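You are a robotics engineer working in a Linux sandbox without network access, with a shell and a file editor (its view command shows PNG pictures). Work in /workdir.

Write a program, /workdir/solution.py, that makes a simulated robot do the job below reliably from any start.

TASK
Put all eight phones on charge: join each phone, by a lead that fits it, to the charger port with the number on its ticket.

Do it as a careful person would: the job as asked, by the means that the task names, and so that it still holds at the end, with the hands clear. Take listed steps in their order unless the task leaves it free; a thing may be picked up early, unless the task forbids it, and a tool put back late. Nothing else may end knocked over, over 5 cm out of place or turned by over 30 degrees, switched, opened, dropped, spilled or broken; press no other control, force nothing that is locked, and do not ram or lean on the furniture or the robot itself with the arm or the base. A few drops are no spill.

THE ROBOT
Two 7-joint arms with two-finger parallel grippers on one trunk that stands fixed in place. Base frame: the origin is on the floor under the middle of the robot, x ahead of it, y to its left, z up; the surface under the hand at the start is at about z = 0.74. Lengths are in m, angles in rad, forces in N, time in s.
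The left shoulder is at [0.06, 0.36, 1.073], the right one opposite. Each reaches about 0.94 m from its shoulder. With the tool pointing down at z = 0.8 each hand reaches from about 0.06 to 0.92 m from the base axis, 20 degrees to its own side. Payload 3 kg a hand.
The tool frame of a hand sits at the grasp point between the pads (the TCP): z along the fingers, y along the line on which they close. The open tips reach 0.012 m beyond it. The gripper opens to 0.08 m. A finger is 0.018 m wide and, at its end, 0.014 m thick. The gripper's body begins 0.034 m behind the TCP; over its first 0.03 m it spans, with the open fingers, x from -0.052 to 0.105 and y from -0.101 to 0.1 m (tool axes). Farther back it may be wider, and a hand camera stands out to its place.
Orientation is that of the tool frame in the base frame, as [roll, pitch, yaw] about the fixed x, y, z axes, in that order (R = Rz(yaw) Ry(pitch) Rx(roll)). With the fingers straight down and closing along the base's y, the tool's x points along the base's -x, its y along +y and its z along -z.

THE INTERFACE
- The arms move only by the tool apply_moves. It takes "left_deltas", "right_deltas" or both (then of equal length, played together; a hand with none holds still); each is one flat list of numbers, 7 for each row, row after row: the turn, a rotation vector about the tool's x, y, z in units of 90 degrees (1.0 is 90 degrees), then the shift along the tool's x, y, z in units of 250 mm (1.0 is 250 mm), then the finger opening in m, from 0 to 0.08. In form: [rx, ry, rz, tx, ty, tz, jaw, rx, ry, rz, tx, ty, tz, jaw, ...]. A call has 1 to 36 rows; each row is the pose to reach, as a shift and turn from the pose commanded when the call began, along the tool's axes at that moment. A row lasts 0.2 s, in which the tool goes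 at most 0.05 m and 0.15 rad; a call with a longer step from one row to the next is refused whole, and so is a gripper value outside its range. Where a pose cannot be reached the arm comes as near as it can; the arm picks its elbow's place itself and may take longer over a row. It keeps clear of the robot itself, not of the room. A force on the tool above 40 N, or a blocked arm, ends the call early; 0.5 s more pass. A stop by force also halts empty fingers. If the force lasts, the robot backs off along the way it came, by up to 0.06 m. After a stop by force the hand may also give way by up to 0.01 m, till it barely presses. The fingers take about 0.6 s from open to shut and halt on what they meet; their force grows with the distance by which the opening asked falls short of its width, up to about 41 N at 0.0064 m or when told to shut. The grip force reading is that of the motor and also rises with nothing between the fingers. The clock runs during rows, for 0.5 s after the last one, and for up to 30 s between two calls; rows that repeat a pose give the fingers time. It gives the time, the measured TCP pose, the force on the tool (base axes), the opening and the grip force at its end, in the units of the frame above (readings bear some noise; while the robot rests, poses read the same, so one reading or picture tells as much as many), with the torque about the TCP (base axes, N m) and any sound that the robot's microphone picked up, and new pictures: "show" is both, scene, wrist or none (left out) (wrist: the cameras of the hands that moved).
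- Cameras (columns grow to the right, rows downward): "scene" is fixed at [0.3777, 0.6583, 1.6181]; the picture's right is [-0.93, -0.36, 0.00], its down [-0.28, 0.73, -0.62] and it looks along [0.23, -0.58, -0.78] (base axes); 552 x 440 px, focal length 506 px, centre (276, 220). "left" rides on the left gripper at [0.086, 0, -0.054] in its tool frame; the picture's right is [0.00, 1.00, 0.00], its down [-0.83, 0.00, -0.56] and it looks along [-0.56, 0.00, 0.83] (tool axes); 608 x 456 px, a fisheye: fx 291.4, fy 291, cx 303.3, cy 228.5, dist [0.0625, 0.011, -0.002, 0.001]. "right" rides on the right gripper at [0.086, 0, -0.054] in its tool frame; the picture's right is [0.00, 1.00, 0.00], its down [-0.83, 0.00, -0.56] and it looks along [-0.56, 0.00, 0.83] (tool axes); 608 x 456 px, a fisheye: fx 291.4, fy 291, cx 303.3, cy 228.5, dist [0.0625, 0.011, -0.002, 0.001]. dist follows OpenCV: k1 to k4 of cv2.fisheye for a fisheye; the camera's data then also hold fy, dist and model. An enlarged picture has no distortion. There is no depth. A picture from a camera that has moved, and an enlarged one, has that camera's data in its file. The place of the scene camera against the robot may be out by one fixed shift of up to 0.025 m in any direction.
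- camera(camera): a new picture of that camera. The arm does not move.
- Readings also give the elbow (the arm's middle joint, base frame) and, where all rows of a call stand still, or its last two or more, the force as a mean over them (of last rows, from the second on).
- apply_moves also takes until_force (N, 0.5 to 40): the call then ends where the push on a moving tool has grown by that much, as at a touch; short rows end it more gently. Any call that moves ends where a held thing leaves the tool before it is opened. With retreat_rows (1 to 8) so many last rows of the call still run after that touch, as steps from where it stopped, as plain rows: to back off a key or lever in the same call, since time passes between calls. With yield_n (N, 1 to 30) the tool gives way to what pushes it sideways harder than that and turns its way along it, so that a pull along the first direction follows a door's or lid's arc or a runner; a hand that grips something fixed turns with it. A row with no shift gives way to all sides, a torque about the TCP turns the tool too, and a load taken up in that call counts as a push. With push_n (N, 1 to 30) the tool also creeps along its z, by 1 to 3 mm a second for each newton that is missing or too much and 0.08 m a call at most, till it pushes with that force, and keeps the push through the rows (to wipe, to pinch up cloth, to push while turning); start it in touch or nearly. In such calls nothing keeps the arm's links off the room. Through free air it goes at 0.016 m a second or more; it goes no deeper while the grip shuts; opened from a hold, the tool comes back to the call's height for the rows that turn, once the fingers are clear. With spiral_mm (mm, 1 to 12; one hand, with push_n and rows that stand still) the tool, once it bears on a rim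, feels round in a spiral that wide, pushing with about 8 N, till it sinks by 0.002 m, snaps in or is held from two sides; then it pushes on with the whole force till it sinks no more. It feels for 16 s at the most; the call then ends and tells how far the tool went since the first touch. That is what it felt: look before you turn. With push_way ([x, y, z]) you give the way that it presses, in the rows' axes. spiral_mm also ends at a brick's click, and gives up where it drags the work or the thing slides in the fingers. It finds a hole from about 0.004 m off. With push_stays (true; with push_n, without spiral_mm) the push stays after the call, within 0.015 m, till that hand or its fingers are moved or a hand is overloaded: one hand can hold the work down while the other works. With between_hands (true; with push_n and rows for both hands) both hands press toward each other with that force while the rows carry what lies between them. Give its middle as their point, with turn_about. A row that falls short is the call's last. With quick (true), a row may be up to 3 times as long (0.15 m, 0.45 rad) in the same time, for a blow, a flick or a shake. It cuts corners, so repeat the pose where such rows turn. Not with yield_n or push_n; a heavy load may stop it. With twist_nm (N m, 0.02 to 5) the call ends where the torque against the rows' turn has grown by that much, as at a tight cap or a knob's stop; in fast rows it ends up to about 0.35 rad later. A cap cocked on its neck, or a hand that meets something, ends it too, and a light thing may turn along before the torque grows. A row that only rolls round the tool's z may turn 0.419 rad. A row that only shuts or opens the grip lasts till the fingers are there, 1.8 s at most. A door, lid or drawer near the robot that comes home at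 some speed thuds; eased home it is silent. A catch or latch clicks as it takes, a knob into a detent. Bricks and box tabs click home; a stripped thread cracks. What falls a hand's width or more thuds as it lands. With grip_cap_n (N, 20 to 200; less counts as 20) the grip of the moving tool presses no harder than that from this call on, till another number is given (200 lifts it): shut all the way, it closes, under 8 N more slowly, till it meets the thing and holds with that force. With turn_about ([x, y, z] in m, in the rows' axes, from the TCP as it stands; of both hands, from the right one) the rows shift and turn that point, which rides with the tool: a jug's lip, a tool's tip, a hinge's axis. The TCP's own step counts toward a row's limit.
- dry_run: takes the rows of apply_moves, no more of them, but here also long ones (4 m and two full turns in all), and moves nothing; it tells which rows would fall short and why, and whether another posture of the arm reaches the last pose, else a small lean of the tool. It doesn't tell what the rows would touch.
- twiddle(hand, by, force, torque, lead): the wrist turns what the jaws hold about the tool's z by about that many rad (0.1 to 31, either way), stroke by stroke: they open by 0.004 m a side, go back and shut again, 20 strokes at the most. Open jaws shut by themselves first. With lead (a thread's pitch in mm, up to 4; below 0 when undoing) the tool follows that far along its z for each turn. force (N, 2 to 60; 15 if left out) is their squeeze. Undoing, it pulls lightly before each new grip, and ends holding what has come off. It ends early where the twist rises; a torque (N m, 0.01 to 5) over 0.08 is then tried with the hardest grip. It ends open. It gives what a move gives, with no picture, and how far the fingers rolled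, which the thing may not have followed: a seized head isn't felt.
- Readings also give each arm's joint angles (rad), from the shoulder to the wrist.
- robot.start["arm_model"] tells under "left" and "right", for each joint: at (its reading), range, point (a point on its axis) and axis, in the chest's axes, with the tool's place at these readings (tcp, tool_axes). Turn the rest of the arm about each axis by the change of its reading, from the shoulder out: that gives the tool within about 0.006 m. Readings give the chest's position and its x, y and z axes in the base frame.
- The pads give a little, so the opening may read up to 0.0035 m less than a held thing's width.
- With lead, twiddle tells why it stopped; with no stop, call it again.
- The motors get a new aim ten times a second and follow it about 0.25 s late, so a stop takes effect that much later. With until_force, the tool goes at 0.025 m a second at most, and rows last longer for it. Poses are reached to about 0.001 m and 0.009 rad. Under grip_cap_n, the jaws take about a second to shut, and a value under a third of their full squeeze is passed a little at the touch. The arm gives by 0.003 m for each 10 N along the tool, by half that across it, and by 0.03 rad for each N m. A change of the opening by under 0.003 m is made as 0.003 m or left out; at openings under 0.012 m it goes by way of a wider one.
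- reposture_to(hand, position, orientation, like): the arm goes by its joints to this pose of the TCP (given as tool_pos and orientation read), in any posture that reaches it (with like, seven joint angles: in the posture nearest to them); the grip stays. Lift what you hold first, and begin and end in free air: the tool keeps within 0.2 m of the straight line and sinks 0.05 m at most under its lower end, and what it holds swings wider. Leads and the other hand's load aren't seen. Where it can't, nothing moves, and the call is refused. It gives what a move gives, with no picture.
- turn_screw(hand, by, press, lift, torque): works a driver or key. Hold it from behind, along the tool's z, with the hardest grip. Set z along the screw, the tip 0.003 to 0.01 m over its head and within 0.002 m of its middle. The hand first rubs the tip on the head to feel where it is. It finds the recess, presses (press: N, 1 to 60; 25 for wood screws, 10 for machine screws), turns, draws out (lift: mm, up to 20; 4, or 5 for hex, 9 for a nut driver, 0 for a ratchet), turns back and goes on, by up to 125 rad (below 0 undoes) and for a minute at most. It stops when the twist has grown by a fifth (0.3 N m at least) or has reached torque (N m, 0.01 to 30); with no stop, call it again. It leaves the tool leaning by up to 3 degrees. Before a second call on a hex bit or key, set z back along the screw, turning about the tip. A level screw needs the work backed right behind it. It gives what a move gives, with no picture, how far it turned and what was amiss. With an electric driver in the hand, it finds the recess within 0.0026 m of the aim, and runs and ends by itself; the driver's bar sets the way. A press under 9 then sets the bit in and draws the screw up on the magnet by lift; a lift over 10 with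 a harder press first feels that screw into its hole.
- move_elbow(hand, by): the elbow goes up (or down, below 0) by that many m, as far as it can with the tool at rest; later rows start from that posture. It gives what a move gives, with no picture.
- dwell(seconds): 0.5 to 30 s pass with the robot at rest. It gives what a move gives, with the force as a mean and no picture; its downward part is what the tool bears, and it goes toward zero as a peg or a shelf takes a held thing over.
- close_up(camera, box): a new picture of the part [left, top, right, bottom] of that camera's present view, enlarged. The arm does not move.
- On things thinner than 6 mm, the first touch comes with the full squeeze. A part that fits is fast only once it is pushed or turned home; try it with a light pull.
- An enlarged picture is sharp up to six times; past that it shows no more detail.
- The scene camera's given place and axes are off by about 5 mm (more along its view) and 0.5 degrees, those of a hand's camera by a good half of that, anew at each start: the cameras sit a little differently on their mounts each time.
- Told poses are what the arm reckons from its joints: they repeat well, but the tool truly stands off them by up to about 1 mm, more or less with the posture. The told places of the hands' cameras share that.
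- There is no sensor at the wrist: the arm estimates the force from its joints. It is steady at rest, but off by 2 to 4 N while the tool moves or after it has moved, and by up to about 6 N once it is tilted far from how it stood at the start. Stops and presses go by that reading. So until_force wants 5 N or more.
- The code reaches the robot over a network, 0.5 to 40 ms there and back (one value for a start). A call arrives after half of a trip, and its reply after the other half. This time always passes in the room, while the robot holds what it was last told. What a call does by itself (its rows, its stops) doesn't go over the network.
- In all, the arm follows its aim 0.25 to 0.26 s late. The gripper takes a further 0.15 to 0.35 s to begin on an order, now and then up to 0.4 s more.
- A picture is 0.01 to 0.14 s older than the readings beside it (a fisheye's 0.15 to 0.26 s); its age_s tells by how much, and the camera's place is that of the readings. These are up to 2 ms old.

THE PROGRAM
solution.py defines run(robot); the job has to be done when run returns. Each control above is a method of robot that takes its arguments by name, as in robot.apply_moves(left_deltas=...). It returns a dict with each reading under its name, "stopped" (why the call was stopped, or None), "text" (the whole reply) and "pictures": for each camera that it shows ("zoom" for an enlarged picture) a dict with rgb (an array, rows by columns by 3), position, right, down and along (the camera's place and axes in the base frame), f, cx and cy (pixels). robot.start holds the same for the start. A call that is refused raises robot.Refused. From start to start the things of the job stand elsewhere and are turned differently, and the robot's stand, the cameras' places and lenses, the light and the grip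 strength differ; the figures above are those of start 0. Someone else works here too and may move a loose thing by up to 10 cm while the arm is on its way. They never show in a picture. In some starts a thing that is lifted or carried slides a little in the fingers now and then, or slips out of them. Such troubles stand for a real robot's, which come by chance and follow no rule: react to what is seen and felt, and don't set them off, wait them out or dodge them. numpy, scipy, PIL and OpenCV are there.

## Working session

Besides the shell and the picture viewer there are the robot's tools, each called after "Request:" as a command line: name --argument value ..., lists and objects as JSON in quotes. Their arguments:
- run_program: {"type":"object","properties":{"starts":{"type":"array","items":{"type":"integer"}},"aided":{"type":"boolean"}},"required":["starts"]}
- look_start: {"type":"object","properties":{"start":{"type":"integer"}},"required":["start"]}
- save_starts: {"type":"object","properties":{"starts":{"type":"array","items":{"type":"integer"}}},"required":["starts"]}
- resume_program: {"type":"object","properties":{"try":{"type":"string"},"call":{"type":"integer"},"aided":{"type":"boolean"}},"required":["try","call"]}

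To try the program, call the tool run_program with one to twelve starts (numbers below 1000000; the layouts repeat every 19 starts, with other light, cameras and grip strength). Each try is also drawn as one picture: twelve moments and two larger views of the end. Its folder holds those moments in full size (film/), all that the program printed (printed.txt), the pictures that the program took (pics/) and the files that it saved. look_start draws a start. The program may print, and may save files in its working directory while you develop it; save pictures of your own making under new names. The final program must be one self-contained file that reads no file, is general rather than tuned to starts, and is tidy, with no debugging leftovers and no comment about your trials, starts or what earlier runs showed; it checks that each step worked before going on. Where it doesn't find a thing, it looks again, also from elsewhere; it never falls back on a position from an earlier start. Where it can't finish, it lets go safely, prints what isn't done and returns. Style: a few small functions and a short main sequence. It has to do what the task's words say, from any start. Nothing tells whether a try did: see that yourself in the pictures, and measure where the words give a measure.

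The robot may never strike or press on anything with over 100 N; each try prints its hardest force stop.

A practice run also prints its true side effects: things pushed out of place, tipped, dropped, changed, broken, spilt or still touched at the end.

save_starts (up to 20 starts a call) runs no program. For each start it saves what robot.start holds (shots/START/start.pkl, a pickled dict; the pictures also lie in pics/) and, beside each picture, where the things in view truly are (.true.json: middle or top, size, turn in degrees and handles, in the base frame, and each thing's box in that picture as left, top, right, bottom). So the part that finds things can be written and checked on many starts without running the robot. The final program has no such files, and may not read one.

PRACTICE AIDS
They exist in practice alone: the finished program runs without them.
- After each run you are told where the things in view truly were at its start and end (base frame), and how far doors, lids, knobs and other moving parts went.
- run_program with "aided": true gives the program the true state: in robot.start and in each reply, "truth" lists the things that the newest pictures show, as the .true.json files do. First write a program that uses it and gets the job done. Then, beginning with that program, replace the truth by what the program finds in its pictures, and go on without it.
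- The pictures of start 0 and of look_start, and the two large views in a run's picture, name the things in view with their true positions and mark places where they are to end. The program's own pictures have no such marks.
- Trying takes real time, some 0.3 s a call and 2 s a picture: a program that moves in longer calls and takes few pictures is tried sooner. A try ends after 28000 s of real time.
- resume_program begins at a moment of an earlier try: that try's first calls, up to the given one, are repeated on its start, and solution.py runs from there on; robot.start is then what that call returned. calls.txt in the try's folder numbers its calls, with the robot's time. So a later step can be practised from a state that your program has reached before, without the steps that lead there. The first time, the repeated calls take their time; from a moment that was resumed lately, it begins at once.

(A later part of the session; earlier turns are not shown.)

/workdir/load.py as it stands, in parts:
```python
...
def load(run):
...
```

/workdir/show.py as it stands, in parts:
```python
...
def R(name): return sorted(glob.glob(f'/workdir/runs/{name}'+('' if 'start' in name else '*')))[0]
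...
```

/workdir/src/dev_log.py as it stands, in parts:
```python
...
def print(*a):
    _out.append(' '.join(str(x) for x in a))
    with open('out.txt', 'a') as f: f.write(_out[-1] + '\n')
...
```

```bash
cd /workdir; cat src/f_hands.py
```

```text
# ---------------------------------------------------------------- picking up and laying down

GAP = 0.0025    # between an open finger and the plug
HANGING = 0.5   # the height of the hand at which a lead hangs clear of the table

# How a plug is held: its middle in the tool frame, the hand's lean at which it lies level, its roll,
# and whether it was set square in the fingers rather than picked off the table.
Hold = namedtuple('Hold', 'kind middle lean roll square')


def look_down(arm):
    """A map of this arm's side of the table."""
    arm.jaw = 0.08
    arm.rise(0.18)
    arm.jaw, post = 0.03, (np.array([0.11, arm.side * 0.335, 0.39]), tool_axes(0, -0.35))
    arm.move(*post, rest=2)
    arm.unwind()
    arm.go(*post)
    xs, ys = (-0.21, 0.045, 0.3), np.sort(arm.side * np.array([-0.03, 0.27, 0.57]))
    views = [arm.look(plane([0, 0, 0], [1, 0, 0], [0, 1, 0], xs[i:i + 2], ys[j:j + 2]), 0.004) for i in (0, 1) for j in (0, 1)]
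    arm.views = views  # dev
    return Map(views, [xs[0], ys[0]], [xs[2], ys[2]])


def hover(arm, place, axes):
    """Bring the hand over a place on the table."""
    if arm.pos[2] > 0.17:
        arm.go(spot(place, 0.16), axes)
    arm.go(spot(place, 0.06), axes, rest=2)


def touch_down(arm, pos, axes):
    """Lower the hand to a place on the table, slowly and by feel at the end."""
    arm.go(pos + 0.016 * UP, axes, step=0.02)
    arm.move(pos, axes, until_force=7, rest=1)


def let_go(arm, by=0.012):
    """Open the fingers by so much and draw the hand straight up."""
    arm.grip(min(arm.width + by, 0.08))
    arm.move(arm.pos + 0.045 * UP, step=0.02)


def inspect(arm, plug, yaw):
    """Look at a plug from close by, aslant and then from behind; gives how exactly it lies."""
    place, views = flat(plug.pos), []
    asides = place + 1j * np.exp(1j * yaw) * arm.side * np.array([0.08, -0.08, 0.05, -0.05, 0.025, -0.025, 0])
    for where in (asides[np.argmax(hand_fits(arm, asides, yaw, 0.06))], place):
        hover(arm, where, tool_axes(yaw))
        views.append(arm.look(plug.pos, 0.04))
    seen = measure(views, plug)
    note('pair', *views, plug, seen); print('close', seen.kind.name, seen.kind.shade, 'at', seen.pos, 'd', (1e3 * (seen.pos - plug.pos)).round(1), 'hd %.2f yaw %.2f roll %.2f pitch %.2f low %.1f score %.2f' % (seen.heading, yaw, seen.roll, seen.pitch, seen.low * 1e3, seen.score), seen.fits)  # dev
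    if seen.score < (0.45 if plug.kind.shade == WHITE else 0.2) or abs(flat(seen.pos) - place) > 0.012:
        raise Failed('the plug is no longer where it was seen')
    return seen


def take_plug(arm, plug, yaw, lean):
    """Grip a plug, if possible so that it lies level when the hand leans by this much, and raise it."""
    about = np.pi * (abs(wrap(yaw - plug.heading)) > np.pi / 2)
    pitch = 0 if about else np.clip(lean + plug.pitch, -0.35 * ramp(plug.pos[0], 0.2, 0.12), lean + 0.05)
    skew, width = abs(wrap(yaw + about - plug.heading)), plug.kind.width * np.cos(plug.roll) + plug.kind.height * abs(np.sin(plug.roll))
    opening = arm.jaw = width / np.cos(skew) + 0.018 * np.tan(skew) + 2 * GAP
    axes, middle = tool_axes(yaw, pitch), plug.pos + GRIP_AT * plug.axes[:, 0]
    roll = plug.roll * (plug.kind.name != 'round')
    depth = min(plug.kind.height / 2 + 0.0015 * abs(np.sin(roll)), middle[2] - 0.0006 - 0.009 * abs(np.sin(pitch)))
    pos = middle + (depth - FINGER_TIP) * axes[:, 2]
    touch_down(arm, pos, axes)
    print('down', (1e3 * (arm.pos - pos)).round(1), arm.reply['stopped'] is not None, 'depth %.1f' % (1e3 * depth))  # dev
    if arm.pos[2] > pos[2] + depth + 0.0008:
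        raise Failed('a finger came down on something')
    arm.grip(0)
    print('width %.1f of %.1f' % (1e3 * arm.width, 1e3 * width))  # dev
    if arm.width > width + 0.0003:      # a cable has got in between: grip above it
        arm.grip(opening)
        arm.move(pos + depth * UP, axes, rest=1)
        arm.grip(0)
        print('again %.1f' % (1e3 * arm.width))  # dev
    if abs(roll) > 0.6 and arm.holds(plug.kind.height):     # the squeeze has set it on edge
        roll = np.sign(roll) * np.pi / 2
    elif abs(roll) < 0.6 and arm.holds(plug.kind.width - 0.0012):   # or flat
        roll = 0.0
    elif not (width - 0.003 < arm.width < width + 0.0003 or holds_square(arm, plug.kind)):
        raise Failed('the fingers did not close on the plug alone')
    hold = Hold(plug.kind, (plug.pos - arm.pos) @ tool_axes(plug.heading, pitch) * [1, 0, 1], pitch - plug.pitch, roll, False)
    arm.go(arm.pos + 0.02 * UP - 0.003 * plug.axes[:, 0], step=0.01)
    return hold


def take_cable(arm, table, grip):
    """Pinch a cable that lies on the table."""
    table.tried.append(grip.place)
    arm.jaw = grip.opening
    hover(arm, grip.place, tool_axes(grip.yaw))
    touch_down(arm, spot(grip.place, FINGER_TIP + 0.0002), tool_axes(grip.yaw))
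    arm.grip(0)
    print('cable', round(arm.pos[2], 4), arm.width)  # dev
    if not 0.0006 < arm.width < 0.0026:
        raise Failed('the fingers did not close on the cable alone')


def drag(arm, table, pull):
    """Pull a lead along the table by its cable."""
    note('drag', pull.grip.place, pull.grip.yaw, pull.goal, pull.yaw); print('drag', np.round([pull.cost, pull.grip.place, pull.grip.yaw, pull.goal, pull.yaw], 3))  # dev
    take_cable(arm, table, pull.grip)
    arm.go(spot(pull.grip.place, 0.025), step=0.012)
    arm.go(spot(pull.goal, 0.025), tool_axes(pull.yaw), step=0.02)
    arm.move(spot(pull.goal, 0.016), until_force=7, rest=1)
    let_go(arm)


def lift_off(arm):
    """Raise the held plug from the table, on this side of the rack."""
    arm.go(arm.pos + [-0.012, -arm.side * 0.005, 0.035], step=0.02)
    y = abs(arm.pos[1])
    arm.go(np.array([min(arm.pos[0], 0.12), arm.side * min(y, max(y - 0.05, 0.32)), 0.14]), step=0.03)


def hang_out(arm, place, yaw):
    """Lift the held lead till it hangs over a place, free of all the others."""
    arm.go(np.array([min(arm.pos[0], 0.15), np.clip(arm.pos[1], -0.38, 0.38), 0.2]), step=0.02)
    arm.go(spot(place, HANGING), tool_axes(yaw), step=0.02, rest=3)
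    print('hang', np.round(place, 3)); note('hang', arm.look([spot(place), spot(place, 0.25)], 0.15), place)  # dev


def put_down(arm, place, yaw, lean=0.0):
    """Lay what the hand holds on the table."""
    print('put', np.round(place, 3), round(yaw, 2), round(lean, 2))  # dev
    axes = tool_axes(yaw, np.clip(lean, 0, 0.14))
    arm.rise(0.06)
    arm.go(spot(place, np.clip(arm.pos[2], 0.06, 0.14)), axes, step=0.025)
    touch_down(arm, spot(place, 0.0145), axes)
    let_go(arm)


def leave_rack(arm):
    """Lift what the hand holds clear of the rack and the charger."""
    arm.go(np.array([min(arm.pos[0], 0.17), arm.pos[1], max(arm.pos[2], 0.13)]), step=0.02)


def give_up(arm):
    """After a step that failed: lay down whatever the hand carries, and raise the hand."""
    if arm.jaw == 0 and arm.width > 0.0006 and arm.pos[2] > 0.025:
        with suppress(Failed):
            leave_rack(arm)
            return put_down(arm, 0.08 + 0.36j * arm.side, 0.5 * arm.side)
    let_go(arm, 0.012 if abs(arm.pos[1]) > 0.19 else 0.004)


# ---------------------------------------------------------------- plugging in

# The tries at a port: how far the plug's nose is raised, how far it is trusted that the plug shows low or high
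# in the fingers, and which way the port is swept first.
TRIES = [(0.0, (0, 0.5), 0), (-0.04, (1, 1), 1), (0.06, (0, 0), -1)]


def lean_for(arm, port):
    """How far the hand has to lean forward to reach a port."""
    return 0.14 * (abs(flat(port) - arm.shoulder) > FAR)


def fit_for(hold, least):
    """Whether a plug held like this can be pushed into a port at which the hand has to lean by least."""
    return abs(hold.roll) < 0.08 and least - (0.06 if hold.kind.name == 'A' else 0.25) < hold.lean < 0.35


def holds_square(arm, kind):
    """Whether the fingers are shut on the sides of such a plug; a round one may be turned any way."""
    return arm.holds(kind.width) or (kind.name == 'round' and arm.holds(kind.width + 0.0026))


def facing(arm, hold, gap=0.0):
    """The pose in which the other hand, pointing at the held plug's tip, has its fingers round the body's front."""
    axes = arm.axes @ tool_axes(0, hold.lean).T @ turn(roll=hold.roll)
    return (arm.pos + arm.axes @ hold.middle + (FINGER_TIP + 0.004 + gap) * axes[:, 0],
            axes @ [[0, 0, -1], [-arm.side, 0, 0], [0, arm.side, 0]])


def regrip(arm, helper, hold, lean):
    """Have the other hand take the held plug and turn it square to the fingers, which then grip it anew."""
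    kind = hold.kind
    hold = hold._replace(roll=hold.roll + np.pi * arm.side * (kind.name == 'C' and arm.side * hold.roll < -0.9))
    square = Hold(kind, np.array([GRIP_AT, 0, FINGER_TIP - kind.height / 2 - 0.0005]), lean, 0.0, True)
    if arm.pos[2] < 0.3:
        arm.go(np.array([0.04, arm.side * min(abs(arm.pos[1]), 0.25), 0.2]), tool_axes())
    arm.go(np.array([0.04, arm.side * 0.08, 0.26]), tool_axes(-arm.side * np.pi / 2, 0.7 + hold.lean), rest=2)
    try:
        helper.jaw = kind.height + 0.013
        helper.go(*facing(arm, hold, 0.1))
        helper.go(*facing(arm, hold, 0.025), step=0.02, rest=1)
        helper.move(*facing(arm, hold), until_force=7, rest=1)
        print('helper', (1e3 * (helper.pos - facing(arm, hold)[0])).round(1), helper.reply['stopped'] is not None, 'roll %.2f' % hold.roll)  # dev
        helper.grip(0)
        print('helper width %.1f' % (1e3 * helper.width)); note('g', arm.look(arm.pos + arm.axes @ [-0.006, 0, 0.008], 0.026))  # dev
        if not kind.height - 0.0022 < helper.width < kind.height + 0.003:
            raise Failed('the other hand did not get hold of the plug')
        arm.grip(kind.width + 0.009)
        helper.move(*facing(arm, square), rest=2)
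        print('turned', (1e3 * (helper.pos - facing(arm, square)[0])).round(1), 'width %.1f' % (1e3 * helper.width))  # dev
        arm.grip(0)
    finally:
        helper.grip(kind.height + 0.009)
        helper.move(helper.pos - 0.08 * helper.axes[:, 2], step=0.02)
        park(helper)
    print('regripped %.1f' % (1e3 * arm.width)); note('g', arm.look(arm.pos + arm.axes @ [-0.006, 0, 0.008], 0.026))  # dev
    arm.go(np.array([0.06, arm.side * 0.2, 0.2]), tool_axes(0, lean))
    if not holds_square(arm, kind):
        raise Failed('the plug did not sit square in the fingers')
    return square


def approach(arm, at_mouth, axes):
    """Bring the held plug before a port; gives whether nothing was in the way."""
    if np.linalg.norm(arm.pos - at_mouth) > 0.02:
        arm.go(spot(flat(at_mouth) - 0.021, max(at_mouth[2] + 0.025, 0.12)), axes, step=0.025)
        arm.go(at_mouth + [-0.013, 0, 0.02], axes, step=0.03)
    arm.move(at_mouth - [0.009, 0, 0], axes, until_force=10, rest=2)
    if arm.width < 0.004:
        raise Failed('the plug slipped out of the fingers')
    return np.linalg.norm(arm.pos - at_mouth + [0.009, 0, 0]) < 0.003


def aim(arm, hold, trust):
    """By how much to raise the hand: by a share of how low the plug shows in the fingers.

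    A round plug is kept a little low, as it can else lift its light phone over the cradle's brackets."""
    middle = arm.pos + arm.axes @ hold.middle
    view = arm.look(arm.pos + arm.axes @ [-0.006, 0, 0.008], 0.026)
    lift = lift_in_grip(view, Plug(hold.kind, *middle[:2], 0, z=middle[2])) - 0.3 * max(arm.width - hold.kind.width, 0)
    note('port', view, hold.kind, arm.pos, arm.axes, hold.middle, None); print('port', 'lift %.1f' % (1e3 * lift), arm.width)  # dev
    return np.clip(-lift * trust[int(lift > 0)], -0.0025, 0.0025) - 0.0008 * (hold.kind.name == 'round')


def sweep(arm, at_mouth, axes, way):
    """Wipe the held plug's tip across a phone's port, to push aside a cable that may hang there."""
    arm.go(at_mouth + [-0.008, 0.013 * way, 0.0025], axes, step=0.01)
    arm.move(arm.pos + [0.014, 0, 0], axes, until_force=6, step=0.001)
    print('touch', (1e3 * (arm.pos - at_mouth)).round(1))  # dev
    arm.move(arm.pos - [0.001, 0, 0], axes)
    arm.move(arm.pos - [0, 0.026 * way, 0], axes, until_force=10)
    print('swept', (1e3 * (arm.pos - at_mouth)).round(1)); note('g', arm.look(arm.pos + arm.axes @ [-0.006, 0, 0.008], 0.026))  # dev


def push_home(arm, kind, at_mouth, axes):
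    """Push the held plug into the port before it, gently till it has found its way; gives whether it snapped in."""
    arm.go(at_mouth - [0.003, 0, 0], axes, step=0.003)
    arm.heard('snap')
    goal = at_mouth + [kind.tip + 0.009, 0, 0]
    for force in (9, 24, 33):
        arm.move(goal, axes, until_force=force, step=0.001)
        print('push', force, arm.reply['stopped'] is not None, (1e3 * (arm.pos - at_mouth)).round(1), arm.sounds)  # dev
        if arm.heard('snap'):
            return True
        if force > 9 and not 0.002 < arm.pos[0] - at_mouth[0] < kind.tip + 0.004:
            break
        goal[1:] = arm.pos[1:] - [0, 0.0005 * (kind.name == 'round')]
    note('stuck', arm.look(arm.pos + arm.axes @ [-0.006, 0, 0.008], 0.026))  # dev
    return False


def reseat(arm, port):
    """Take a narrow phone that has slid back over its cradle's brackets by its sides and draw it forward again."""
    axes, arm.jaw = tool_axes(0, 0.4), 0.06
    pos = port + [0.036, 0, 0.001] - FINGER_TIP * axes[:, 2]
    try:
        arm.go(spot(flat(pos) - 0.05, 0.22), axes)
        arm.go(pos + [-0.005, 0, 0.022], axes, step=0.025)
        arm.move(pos, axes, until_force=10, rest=1)
        arm.grip(0)
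        print('reseat', (1e3 * (arm.pos - pos)).round(1), arm.width)  # dev
        if arm.width > 0.04:
            arm.move(arm.pos - [0.022, 0, 0], until_force=8, step=0.002)
        print('drawn', (1e3 * (arm.pos - pos)).round(1))  # dev
        let_go(arm)
        note('g', arm.look(port + [0.03, 0, 0], 0.06))  # dev
    finally:
        park(arm)


def try_port(arm, helper, hold, port, tilt, trust, way):
    """One try at a port, with the plug's nose raised by tilt and after a sweep this way; gives whether it snapped in."""
    axes = tool_axes(0, hold.lean + tilt - 0.03 * (hold.kind.name == 'round'))
    at_mouth = port - axes @ hold.middle - axes @ tool_axes(0, hold.lean)[0] * (BODY + hold.kind.tip)
    if not approach(arm, at_mouth, axes):
        print('not there', (1e3 * (arm.pos - at_mouth)).round(1))  # dev
        leave_rack(arm)
        return False
    at_mouth[2] += aim(arm, hold, trust)
    if way and hold.kind.name != 'A':
        sweep(arm, at_mouth, axes, way * arm.side)
    if push_home(arm, hold.kind, at_mouth, axes):
        return True
    gave_way = hold.kind.name == 'round' and arm.pos[0] - at_mouth[0] > hold.kind.tip + 0.004
    arm.move(at_mouth - [0.012, 0, 0], axes, step=0.003)
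    if gave_way:
        leave_rack(arm)
        arm.go(np.array([0.05, arm.side * 0.33, 0.2]), tool_axes(), step=0.025)
        reseat(helper, port)
    return False


def plug_in(arm, helper, hold, phone, end):
    """Plug the held plug into its port and let it go; if it won't go in, try other ways and then a new grip."""
    port = phone.ports[end]
    for fresh in (True, False):
        if not (fresh and fit_for(hold, lean_for(arm, port))):
            hold = regrip(arm, helper, hold, lean_for(arm, port))
        for way in TRIES:
            if try_port(arm, helper, hold, port, *way):
                let_go(arm, 0.004)
                phone.seated[end] = True
                note('done', arm.look(port - [0.02, 0, 0], 0.04)); print('== in', phone.number, end, round(arm.reply['time']))  # dev
                return
        leave_rack(arm)
    raise Failed(f'the {hold.kind.name} plug for ticket {phone.number} did not snap in')


def unplug(arm, phone, end):
    """Grip the plug that sits in a port and draw it out; gives how it is held."""
    kind, port = phone.kinds[end], phone.ports[end]
    hold = Hold(kind, np.array([GRIP_AT, 0, FINGER_TIP - kind.height / 2]), lean_for(arm, port), 0.0, True)
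    axes = tool_axes(0, hold.lean)
    pos = port - axes @ hold.middle - [BODY, 0, 0]
    arm.go(spot(flat(pos) - 0.012, 0.2), axes)
    for room, aside in ((0.01, 0), (0.003, 0), (0.003, 0.001), (0.003, -0.001)):     # neighbours may leave little room
        arm.jaw = kind.width + room
        arm.go(pos + [0, aside, 0.016], axes, step=0.03, rest=2)
        arm.move(pos + [0, aside, 0], axes, until_force=10, rest=1)
        print('unplug', (1e3 * (arm.pos - pos)).round(1))  # dev
        if arm.pos[2] < pos[2] + 0.002:
            break
    hold = hold._replace(middle=hold.middle + (pos - arm.pos) @ axes * [1, 0, 1])
    arm.grip(0)
    print('unplug', arm.width); note('g', arm.look(arm.pos + arm.axes @ [-0.006, 0, 0.008], 0.04))  # dev
    if not holds_square(arm, kind) or not arm.move(arm.pos - [0.02, 0, 0], step=0.002, rest=1):
        let_go(arm, 0.004)
        raise Failed('the plug did not come out of its port')
    phone.seated[end] = False
    leave_rack(arm)
    return hold
```

```bash
cd /workdir; cat rv.py dv.py lg.py callof.py t1.py show.py; ls runs/044_start40 runs/044_start40/film; python rv.py 044
```

```text
from show import *
ims=[];lab=[]
for r in sorted(glob.glob(f'/workdir/runs/{sys.argv[1]}*')):
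    if len(sys.argv)>2 and r.split('start')[1] not in sys.argv[2:]: continue
    if not os.path.exists(r+'/log.pkl'): continue
    vs=[(n,e) for n,e in enumerate(load(r)) if e[0]=='rackview']
    for n,e in vs[1:] if len(vs)>2 else vs: ims.append(up(e[1],0.8)); lab.append(f"{r.split('start')[1]}:{n}")
tile(ims,4,labels=lab)
from show import *
# dv.py run:idx,idx ... -> tiles
ims=[];lab=[]
k=float(sys.argv[1]); cols=int(sys.argv[2])
for a in sys.argv[3:]:
    r,ix=a.split(':'); L=load(R(r))
    for n in map(int,ix.split(',')):
        e=L[n]
        if e[0]=='over':
            d=next((x for x in L[n+1:n+3] if x[0] in ('drag','over')),None); d=d if d and d[0]=='drag' else None
            ims.append(draw(omap(e),e[3],[getattr(l,'path',l) for l in e[4]]+([S.spot(np.array([d[1],d[3]]))] if d else []),scale=0.6*k,marks=[S.spot(d[1])] if d else []))
        else: ims.append(up(e[1],k))
        lab.append(f'{r[-2:]}:{n}')
tile(ims,cols,labels=lab)
import sys,re,glob
# compact log: one line per step
for r in sys.argv[1:]:
  for d in sorted(glob.glob(f'/workdir/runs/{r}'+('' if 'start' in r else '_*'))):
    print('#####',d.split('/')[-1]); line=''
    for l in open(d+'/out.txt'):
        l=l.strip(); m=re.match(r'(#\d+) leads (\d+) (\[.*\]) (\d+)',l)
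        if m:
            print(line); line=f"{m[1]} t{m[2]} "+','.join(re.findall(r"'([^']*)'",m[3]))
        elif l.startswith(('phone','choices','down','check','seated')): 
            if l.startswith('down') and 'True' in l: line+=' dn'+re.findall(r'-?[\d.]+',l)[2]
        elif l.startswith('way'):
            m=re.search(r'\] \d+ \[ ?(\S+) +(\S+) .*\] (\S+)',l); line+=' '+l.split()[1].upper()+(f'({float(m[1]):.2f},{float(m[2]):.2f},{m[3]})' if m else '')
        elif l.startswith('close'):
            m=re.search(r'hd (\S+) yaw (\S+) roll (\S+) pitch (\S+) low (\S+) score (\S+)',l); sk=float(m[2])-float(m[1])
            line+=f' {l.split()[1][0]}'+(f' sk{sk:.1f}' if abs(sk)>.06 else '')+(f' r{m[3]}' if abs(float(m[3]))>.06 else '')+(f' p{m[4]}' if abs(float(m[4]))>.06 else '')+(f' low{m[5]}' if abs(float(m[5]))>1.3 else '')+(f' s{m[6]}' if float(m[6])<.6 else '')
        elif l.startswith('width'): line+=' w'+l.split()[1]
        elif ' port ' in l and l.startswith('#'): line+=' '+l.split()[0]+(' L'+l.split('lift ')[1].split()[0] if 'lift' in l else '')
        elif l.startswith('hang'): line+=' h'+l[6:-2]
        elif l.startswith('push'):
            dd=re.findall(r'\[([^\]]*)\]',l)[0].split()[0]
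            if l.split()[1]=='9': line+=' s'+dd
            elif 'snap' not in l: line+=' NO'+l.split()[1]+':'+dd
        elif l.startswith('touch'): line+=' SWEEP'
        elif l.startswith('swept'): pass
        elif l.startswith('drag'):
            v=[complex(a.replace(' ','')) for a in re.findall(r'-?[\d.]+ *[+-][\d.]+ *j',l)]; line+=f' c{v[0].real:.0f} {v[1].real:.2f},{v[1].imag:.2f}>{v[3].real:.2f},{v[3].imag:.2f}'
        elif l.startswith('cable'): line+=' cw'+str(round(float(l.split()[2])*1e3,1))
        elif l.startswith('== in'): line+=' IN'+''.join(l.split()[2:4])
        elif l.startswith('helper width'): line+=' hw'+l.split()[2]
        elif l.startswith('helper'): line+=' H'+('!'+l[7:l.index(']')+1] if 'True' in l else '')
        elif l.startswith('turned'): pass
        elif l.startswith('regripped'): line+=' rw'+l.split()[1]
        elif l.startswith('put'): line+=' put'
        else: line+=' | '+l.replace('; looking again','').replace('the fingers did not close on','no grip on')[:110]
    print(line)
from show import *
# callof.py run idx -> the call number of that logged picture
r=R(sys.argv[1]); L=load(r); calls=[l.split() for l in open(r+'/calls.txt') if 'close_up' in l]
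for n in map(int,sys.argv[2:]):
    e=L[n]; v=e[2][0] if e[0]=='over' else e[1]
    print(n,e[0],calls[v.index][:2], e[3:] if e[0]=='port' else '')
import sys,glob,cv2
from tile import tile
fs=sorted(glob.glob(f'/workdir/runs/{sys.argv[1]}*/pics/*_zoom.png'),key=lambda f:int(f.split('/')[-1].split('_')[0]))
k=float(sys.argv[3]); lo=int(sys.argv[4]) if len(sys.argv)>4 else 0
tile([cv2.resize(cv2.imread(f)[::-1,::-1],None,fx=k,fy=k,interpolation=cv2.INTER_AREA) for f in fs[lo:]],int(sys.argv[2]))
from dplugs import *
import sys
S.note=lambda *a:None
def omap(e,step=0.0005):
    ys=np.sort(e[1]*np.array([0.1 if len(e)<7 else -0.03,0.57])); return S.Map(e[2],[-0.21,ys[0]],[0.3,ys[1]])
def up(v,k=1.0): return np.ascontiguousarray(cv2.resize(bgr(v.rgb)[::-1,::-1],None,fx=k,fy=k,interpolation=cv2.INTER_AREA))
def R(name): return sorted(glob.glob(f'/workdir/runs/{name}'+('' if 'start' in name else '*')))[0]
if __name__=='__main__':
    L=load(R(sys.argv[1])); tags=sys.argv[2].split(','); ims=[]; lab=[]
    k=float(sys.argv[4]) if len(sys.argv)>4 else 0.7
    lo,hi=(map(int,sys.argv[5].split(':')) if len(sys.argv)>5 else (0,9999))
    for n,e in enumerate(L):
        if e[0] not in tags or not lo<=n<hi: continue
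        if e[0]=='over':
            d=next((x for x in L[n+1:n+3] if x[0] in ('drag','over')),None); d=d if d and d[0]=='drag' else None
            ims.append(draw(omap(e),e[3],[getattr(l,'path',l) for l in e[4]]+([S.spot(np.array([d[1],d[3]]))] if d else []),scale=0.6*k,marks=[S.spot(d[1])] if d else []))
        else: ims.append(up(e[1],k))
        lab.append(n)
    tile(ims,int(sys.argv[3]),labels=lab)
runs/044_start40:
calls.txt
film
film.png
log.pkl
out.txt
pics
printed.txt
solution.py
state.pkl

runs/044_start40/film:
00_0s.png
01_34s.png
02_68s.png
03_107s.png
04_152s.png
05_216s.png
06_300s.png
07_439s.png
08_604s.png
09_709s.png
10_831s.png
11_946s.png
```

View /workdir/view/t.png

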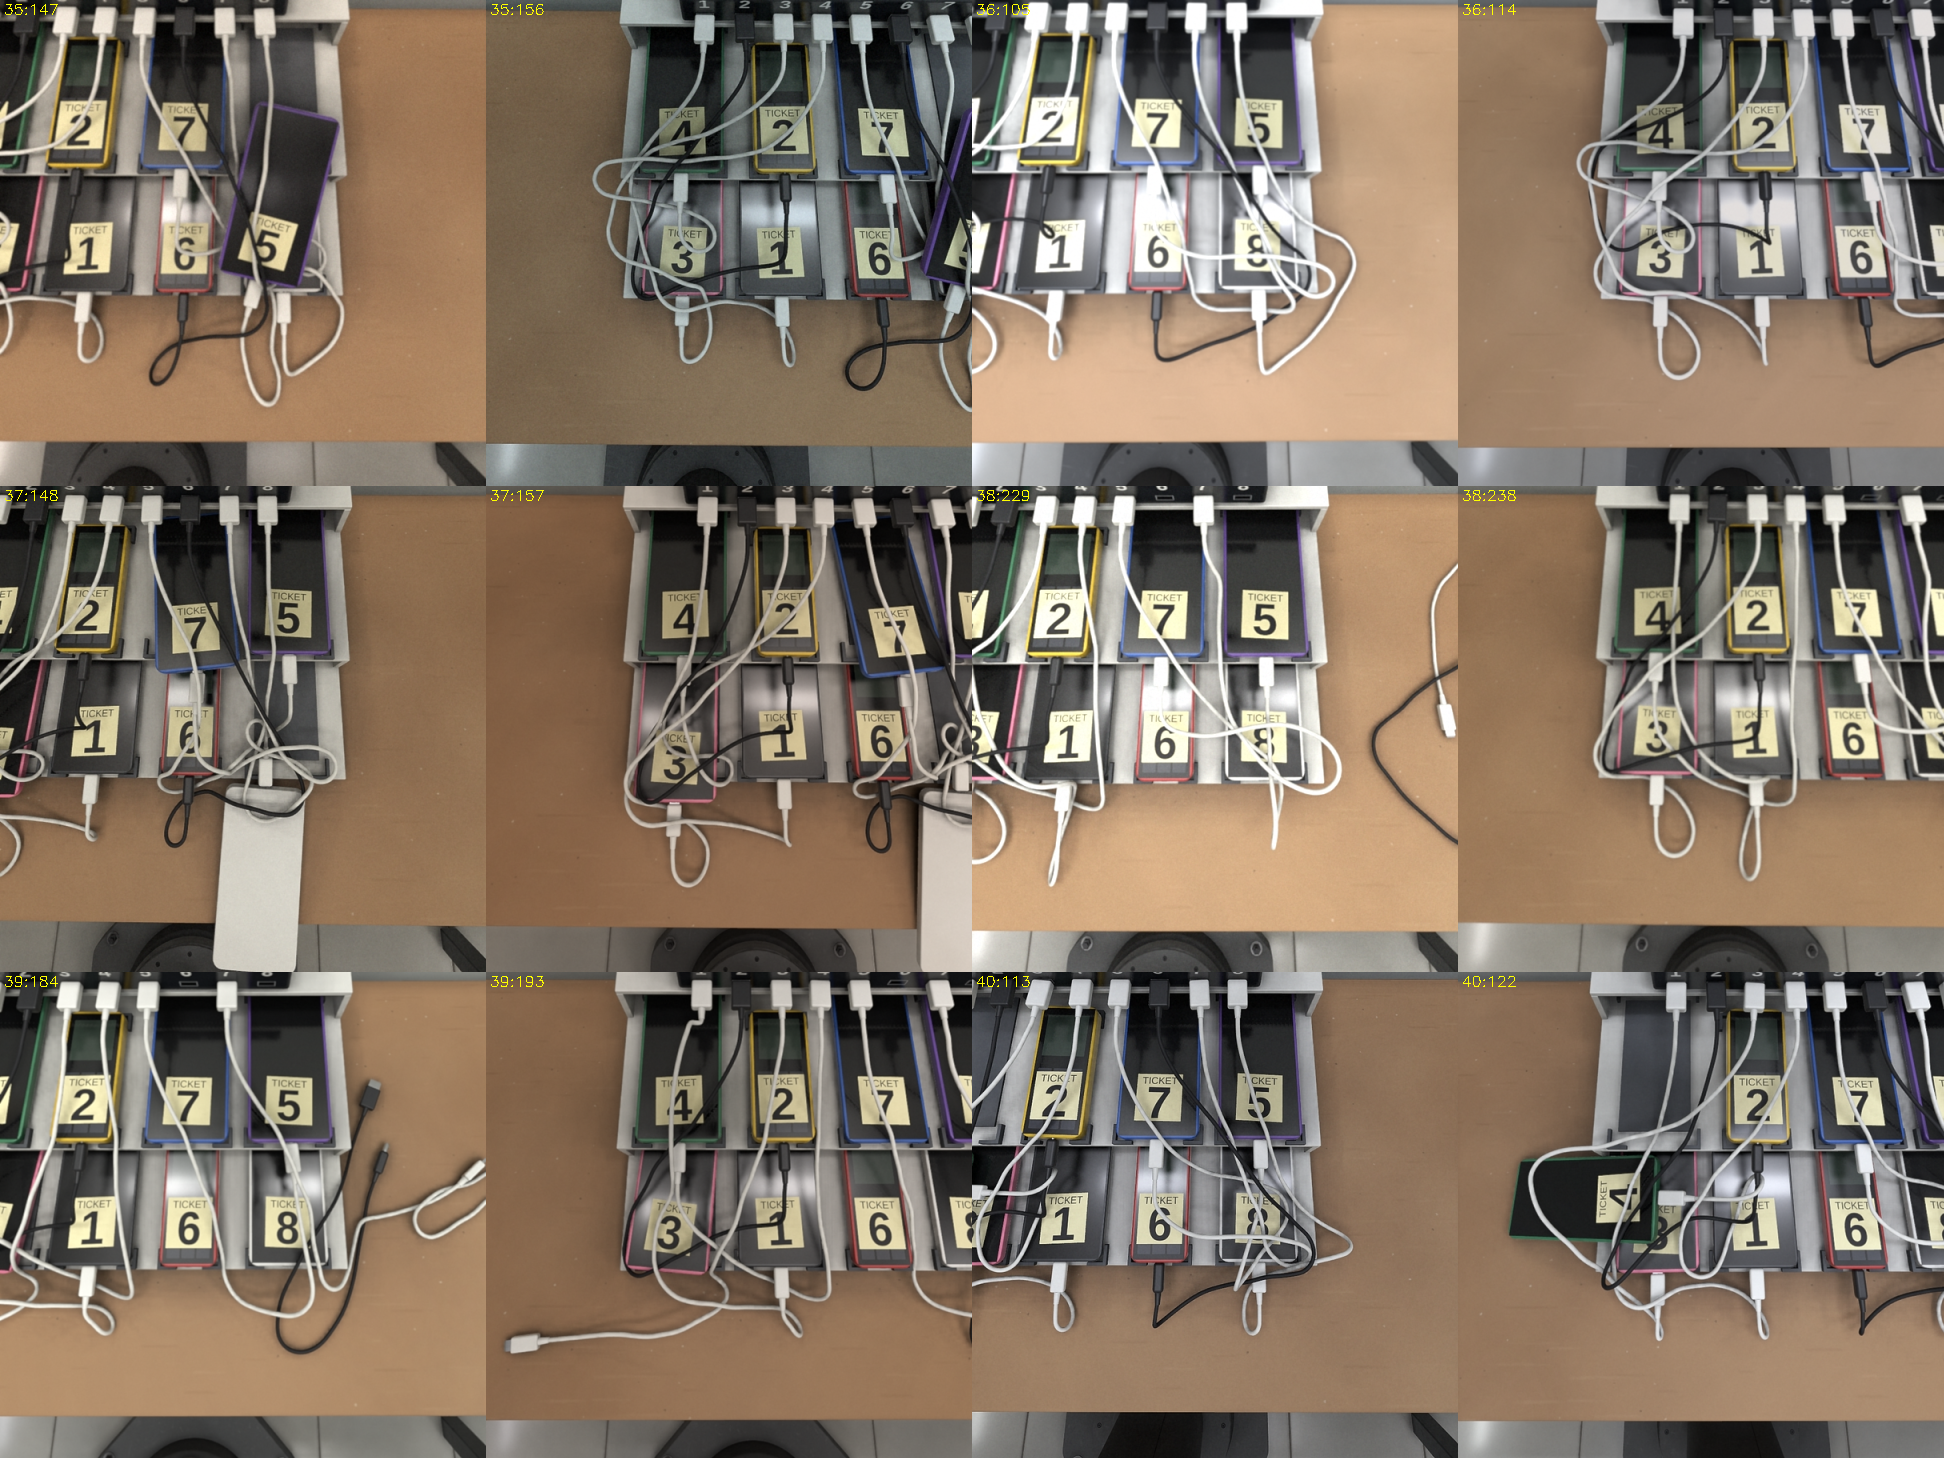

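```bash
cd /workdir; python lg.py 044_start40 | cut -c1-260; python - <<'E'
from show import *
L=load(R('044_start40'))
print([(n,e[0]) for n,e in enumerate(L) if 25<n<50])
E
python dv.py 0.9 4 044_start40:33,34,35,36,37,38,39,40,41,42,43,44
```

```text
##### 044_start40

#8 t74 AC,AC,AC,Ar GRIP(0.15,0.45,-0.25) A s0.55 w15.1 h0.13+0.4 #11 L3.6 s0.4 NO24:0.4 #13 L3.0 s0.1 NO24:0.2 #15 L3.8 s0.6 NO24:5.5 IN20
#17 t137 AC,AC,AC,A*r GRIP(0.12,0.39,1.33) r r1.56 low3.1 s0.39 w8.6 #19 L-0.4 s8.9 IN21
#21 t173 AC,AC,AC GRIP(0.19,0.40,0.04) A w15.1 h0.14+0.4 #24 L0.4 s1.6 IN40
#26 t216 AC,AC,A*C GRIP(0.04,0.39,1.74) C r-0.13 dn2.6 w11.0 #28 L0.8 s1.4 IN41
#30 t254 AC,AC GRIP(0.24,0.34,-0.37) A w15.1 h0.08+0.36 #33 L-0.4 s0.8 IN30
#35 t296 AC,A*C GRIP(0.05,0.31,2.43) C sk-3.1 w11.2 put
#37 t324 AC,A*C GRIP(0.13,0.40,1.35) C w11.2 #39 L0.0 s-3.2 IN31
#41 t362 AC,Ar,Ar,Ar,A-,A-,A-,A- GRIP(0.19,0.27,-0.84) A sk-0.2 w15.1 h0.12+0.4 #44 L0.2 s2.9 IN10
#46 t419 A*C,Ar,A-,A-,Ar,A-,A-,A-,A-,A- GRIP(0.09,0.42,1.89) C w11.2 #48 L0.6 s0.5 IN11
#59 t479 AC,AC,AC,Ar PULL(0.18,-0.27,0.13) c5 -0.02,-0.28>0.00,-0.46 cw1.6
#61 t505 AC,AC,AC,Ar GRIP(0.12,-0.29,0.9) A dn2.1 w14.8 h0.11-0.36 #64 L0.4 s2.9 IN50
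#66 t548 AC,AC,A*C,Ar GRIP(0.08,-0.38,-1.61) C low3.2 w11.0 #68 L-1.4 s3.7 IN51
#70 t587 AC,AC,Ar GRIP(0.17,-0.40,-0.29) A w15.1 h0.12-0.41 #73 L-0.8 s3.8 IN70
#75 t629 AC,A*C,Ar GRIP(0.09,-0.42,-1.5) C r0.22 w12.1 H hw6.1 rw11.2 #79 L-0.4 s2.4 IN71
#81 t695 AC,Ar PULL(0.25,-0.28,0.3) c1 0.20,-0.30>0.16,-0.42 cw1.8
#83 t717 AC,Ar GRIP(0.23,-0.38,0.47) A w15.1 h0.12-0.4 #86 L1.0 s3.9 IN80
#88 t759 A*C!,Ar GRIP(0.11,-0.36,-1.34) C r-1.21 p-0.08 w6.1 H hw6.1 rw11.2 #92 L-0.2 s2.6 IN81
#94 t827 Ar PULL(0.19,-0.21,-0.09) c4 -0.02,-0.19>0.00,-0.46 cw1.4
#96 t853 Ar GRIP(0.11,-0.28,1.06) A s0.52 w15.1 h0.12-0.4 #99 L3.8 s3.1 IN60
#101 t895 A*r GRIP(0.10,-0.39,-1.44) r r-0.25 s0.37 w11.7 #103 L0.8 s4.5 IN61 | All eight phones are on charge.
[(26, 'over'), (27, 'pair'), (28, 'port'), (29, 'done'), (30, 'over'), (31, 'pair'), (32, 'hang'), (33, 'port'), (34, 'done'), (35, 'over'), (36, 'pair'), (37, 'over'), (38, 'pair'), (39, 'port'), (40, 'done'), (41, 'over'), (42, 'pair'), (43, 'hang'), (44, 'port'), (45, 'done'), (46, 'over'), (47, 'pair'), (48, 'port'), (49, 'done')]
```

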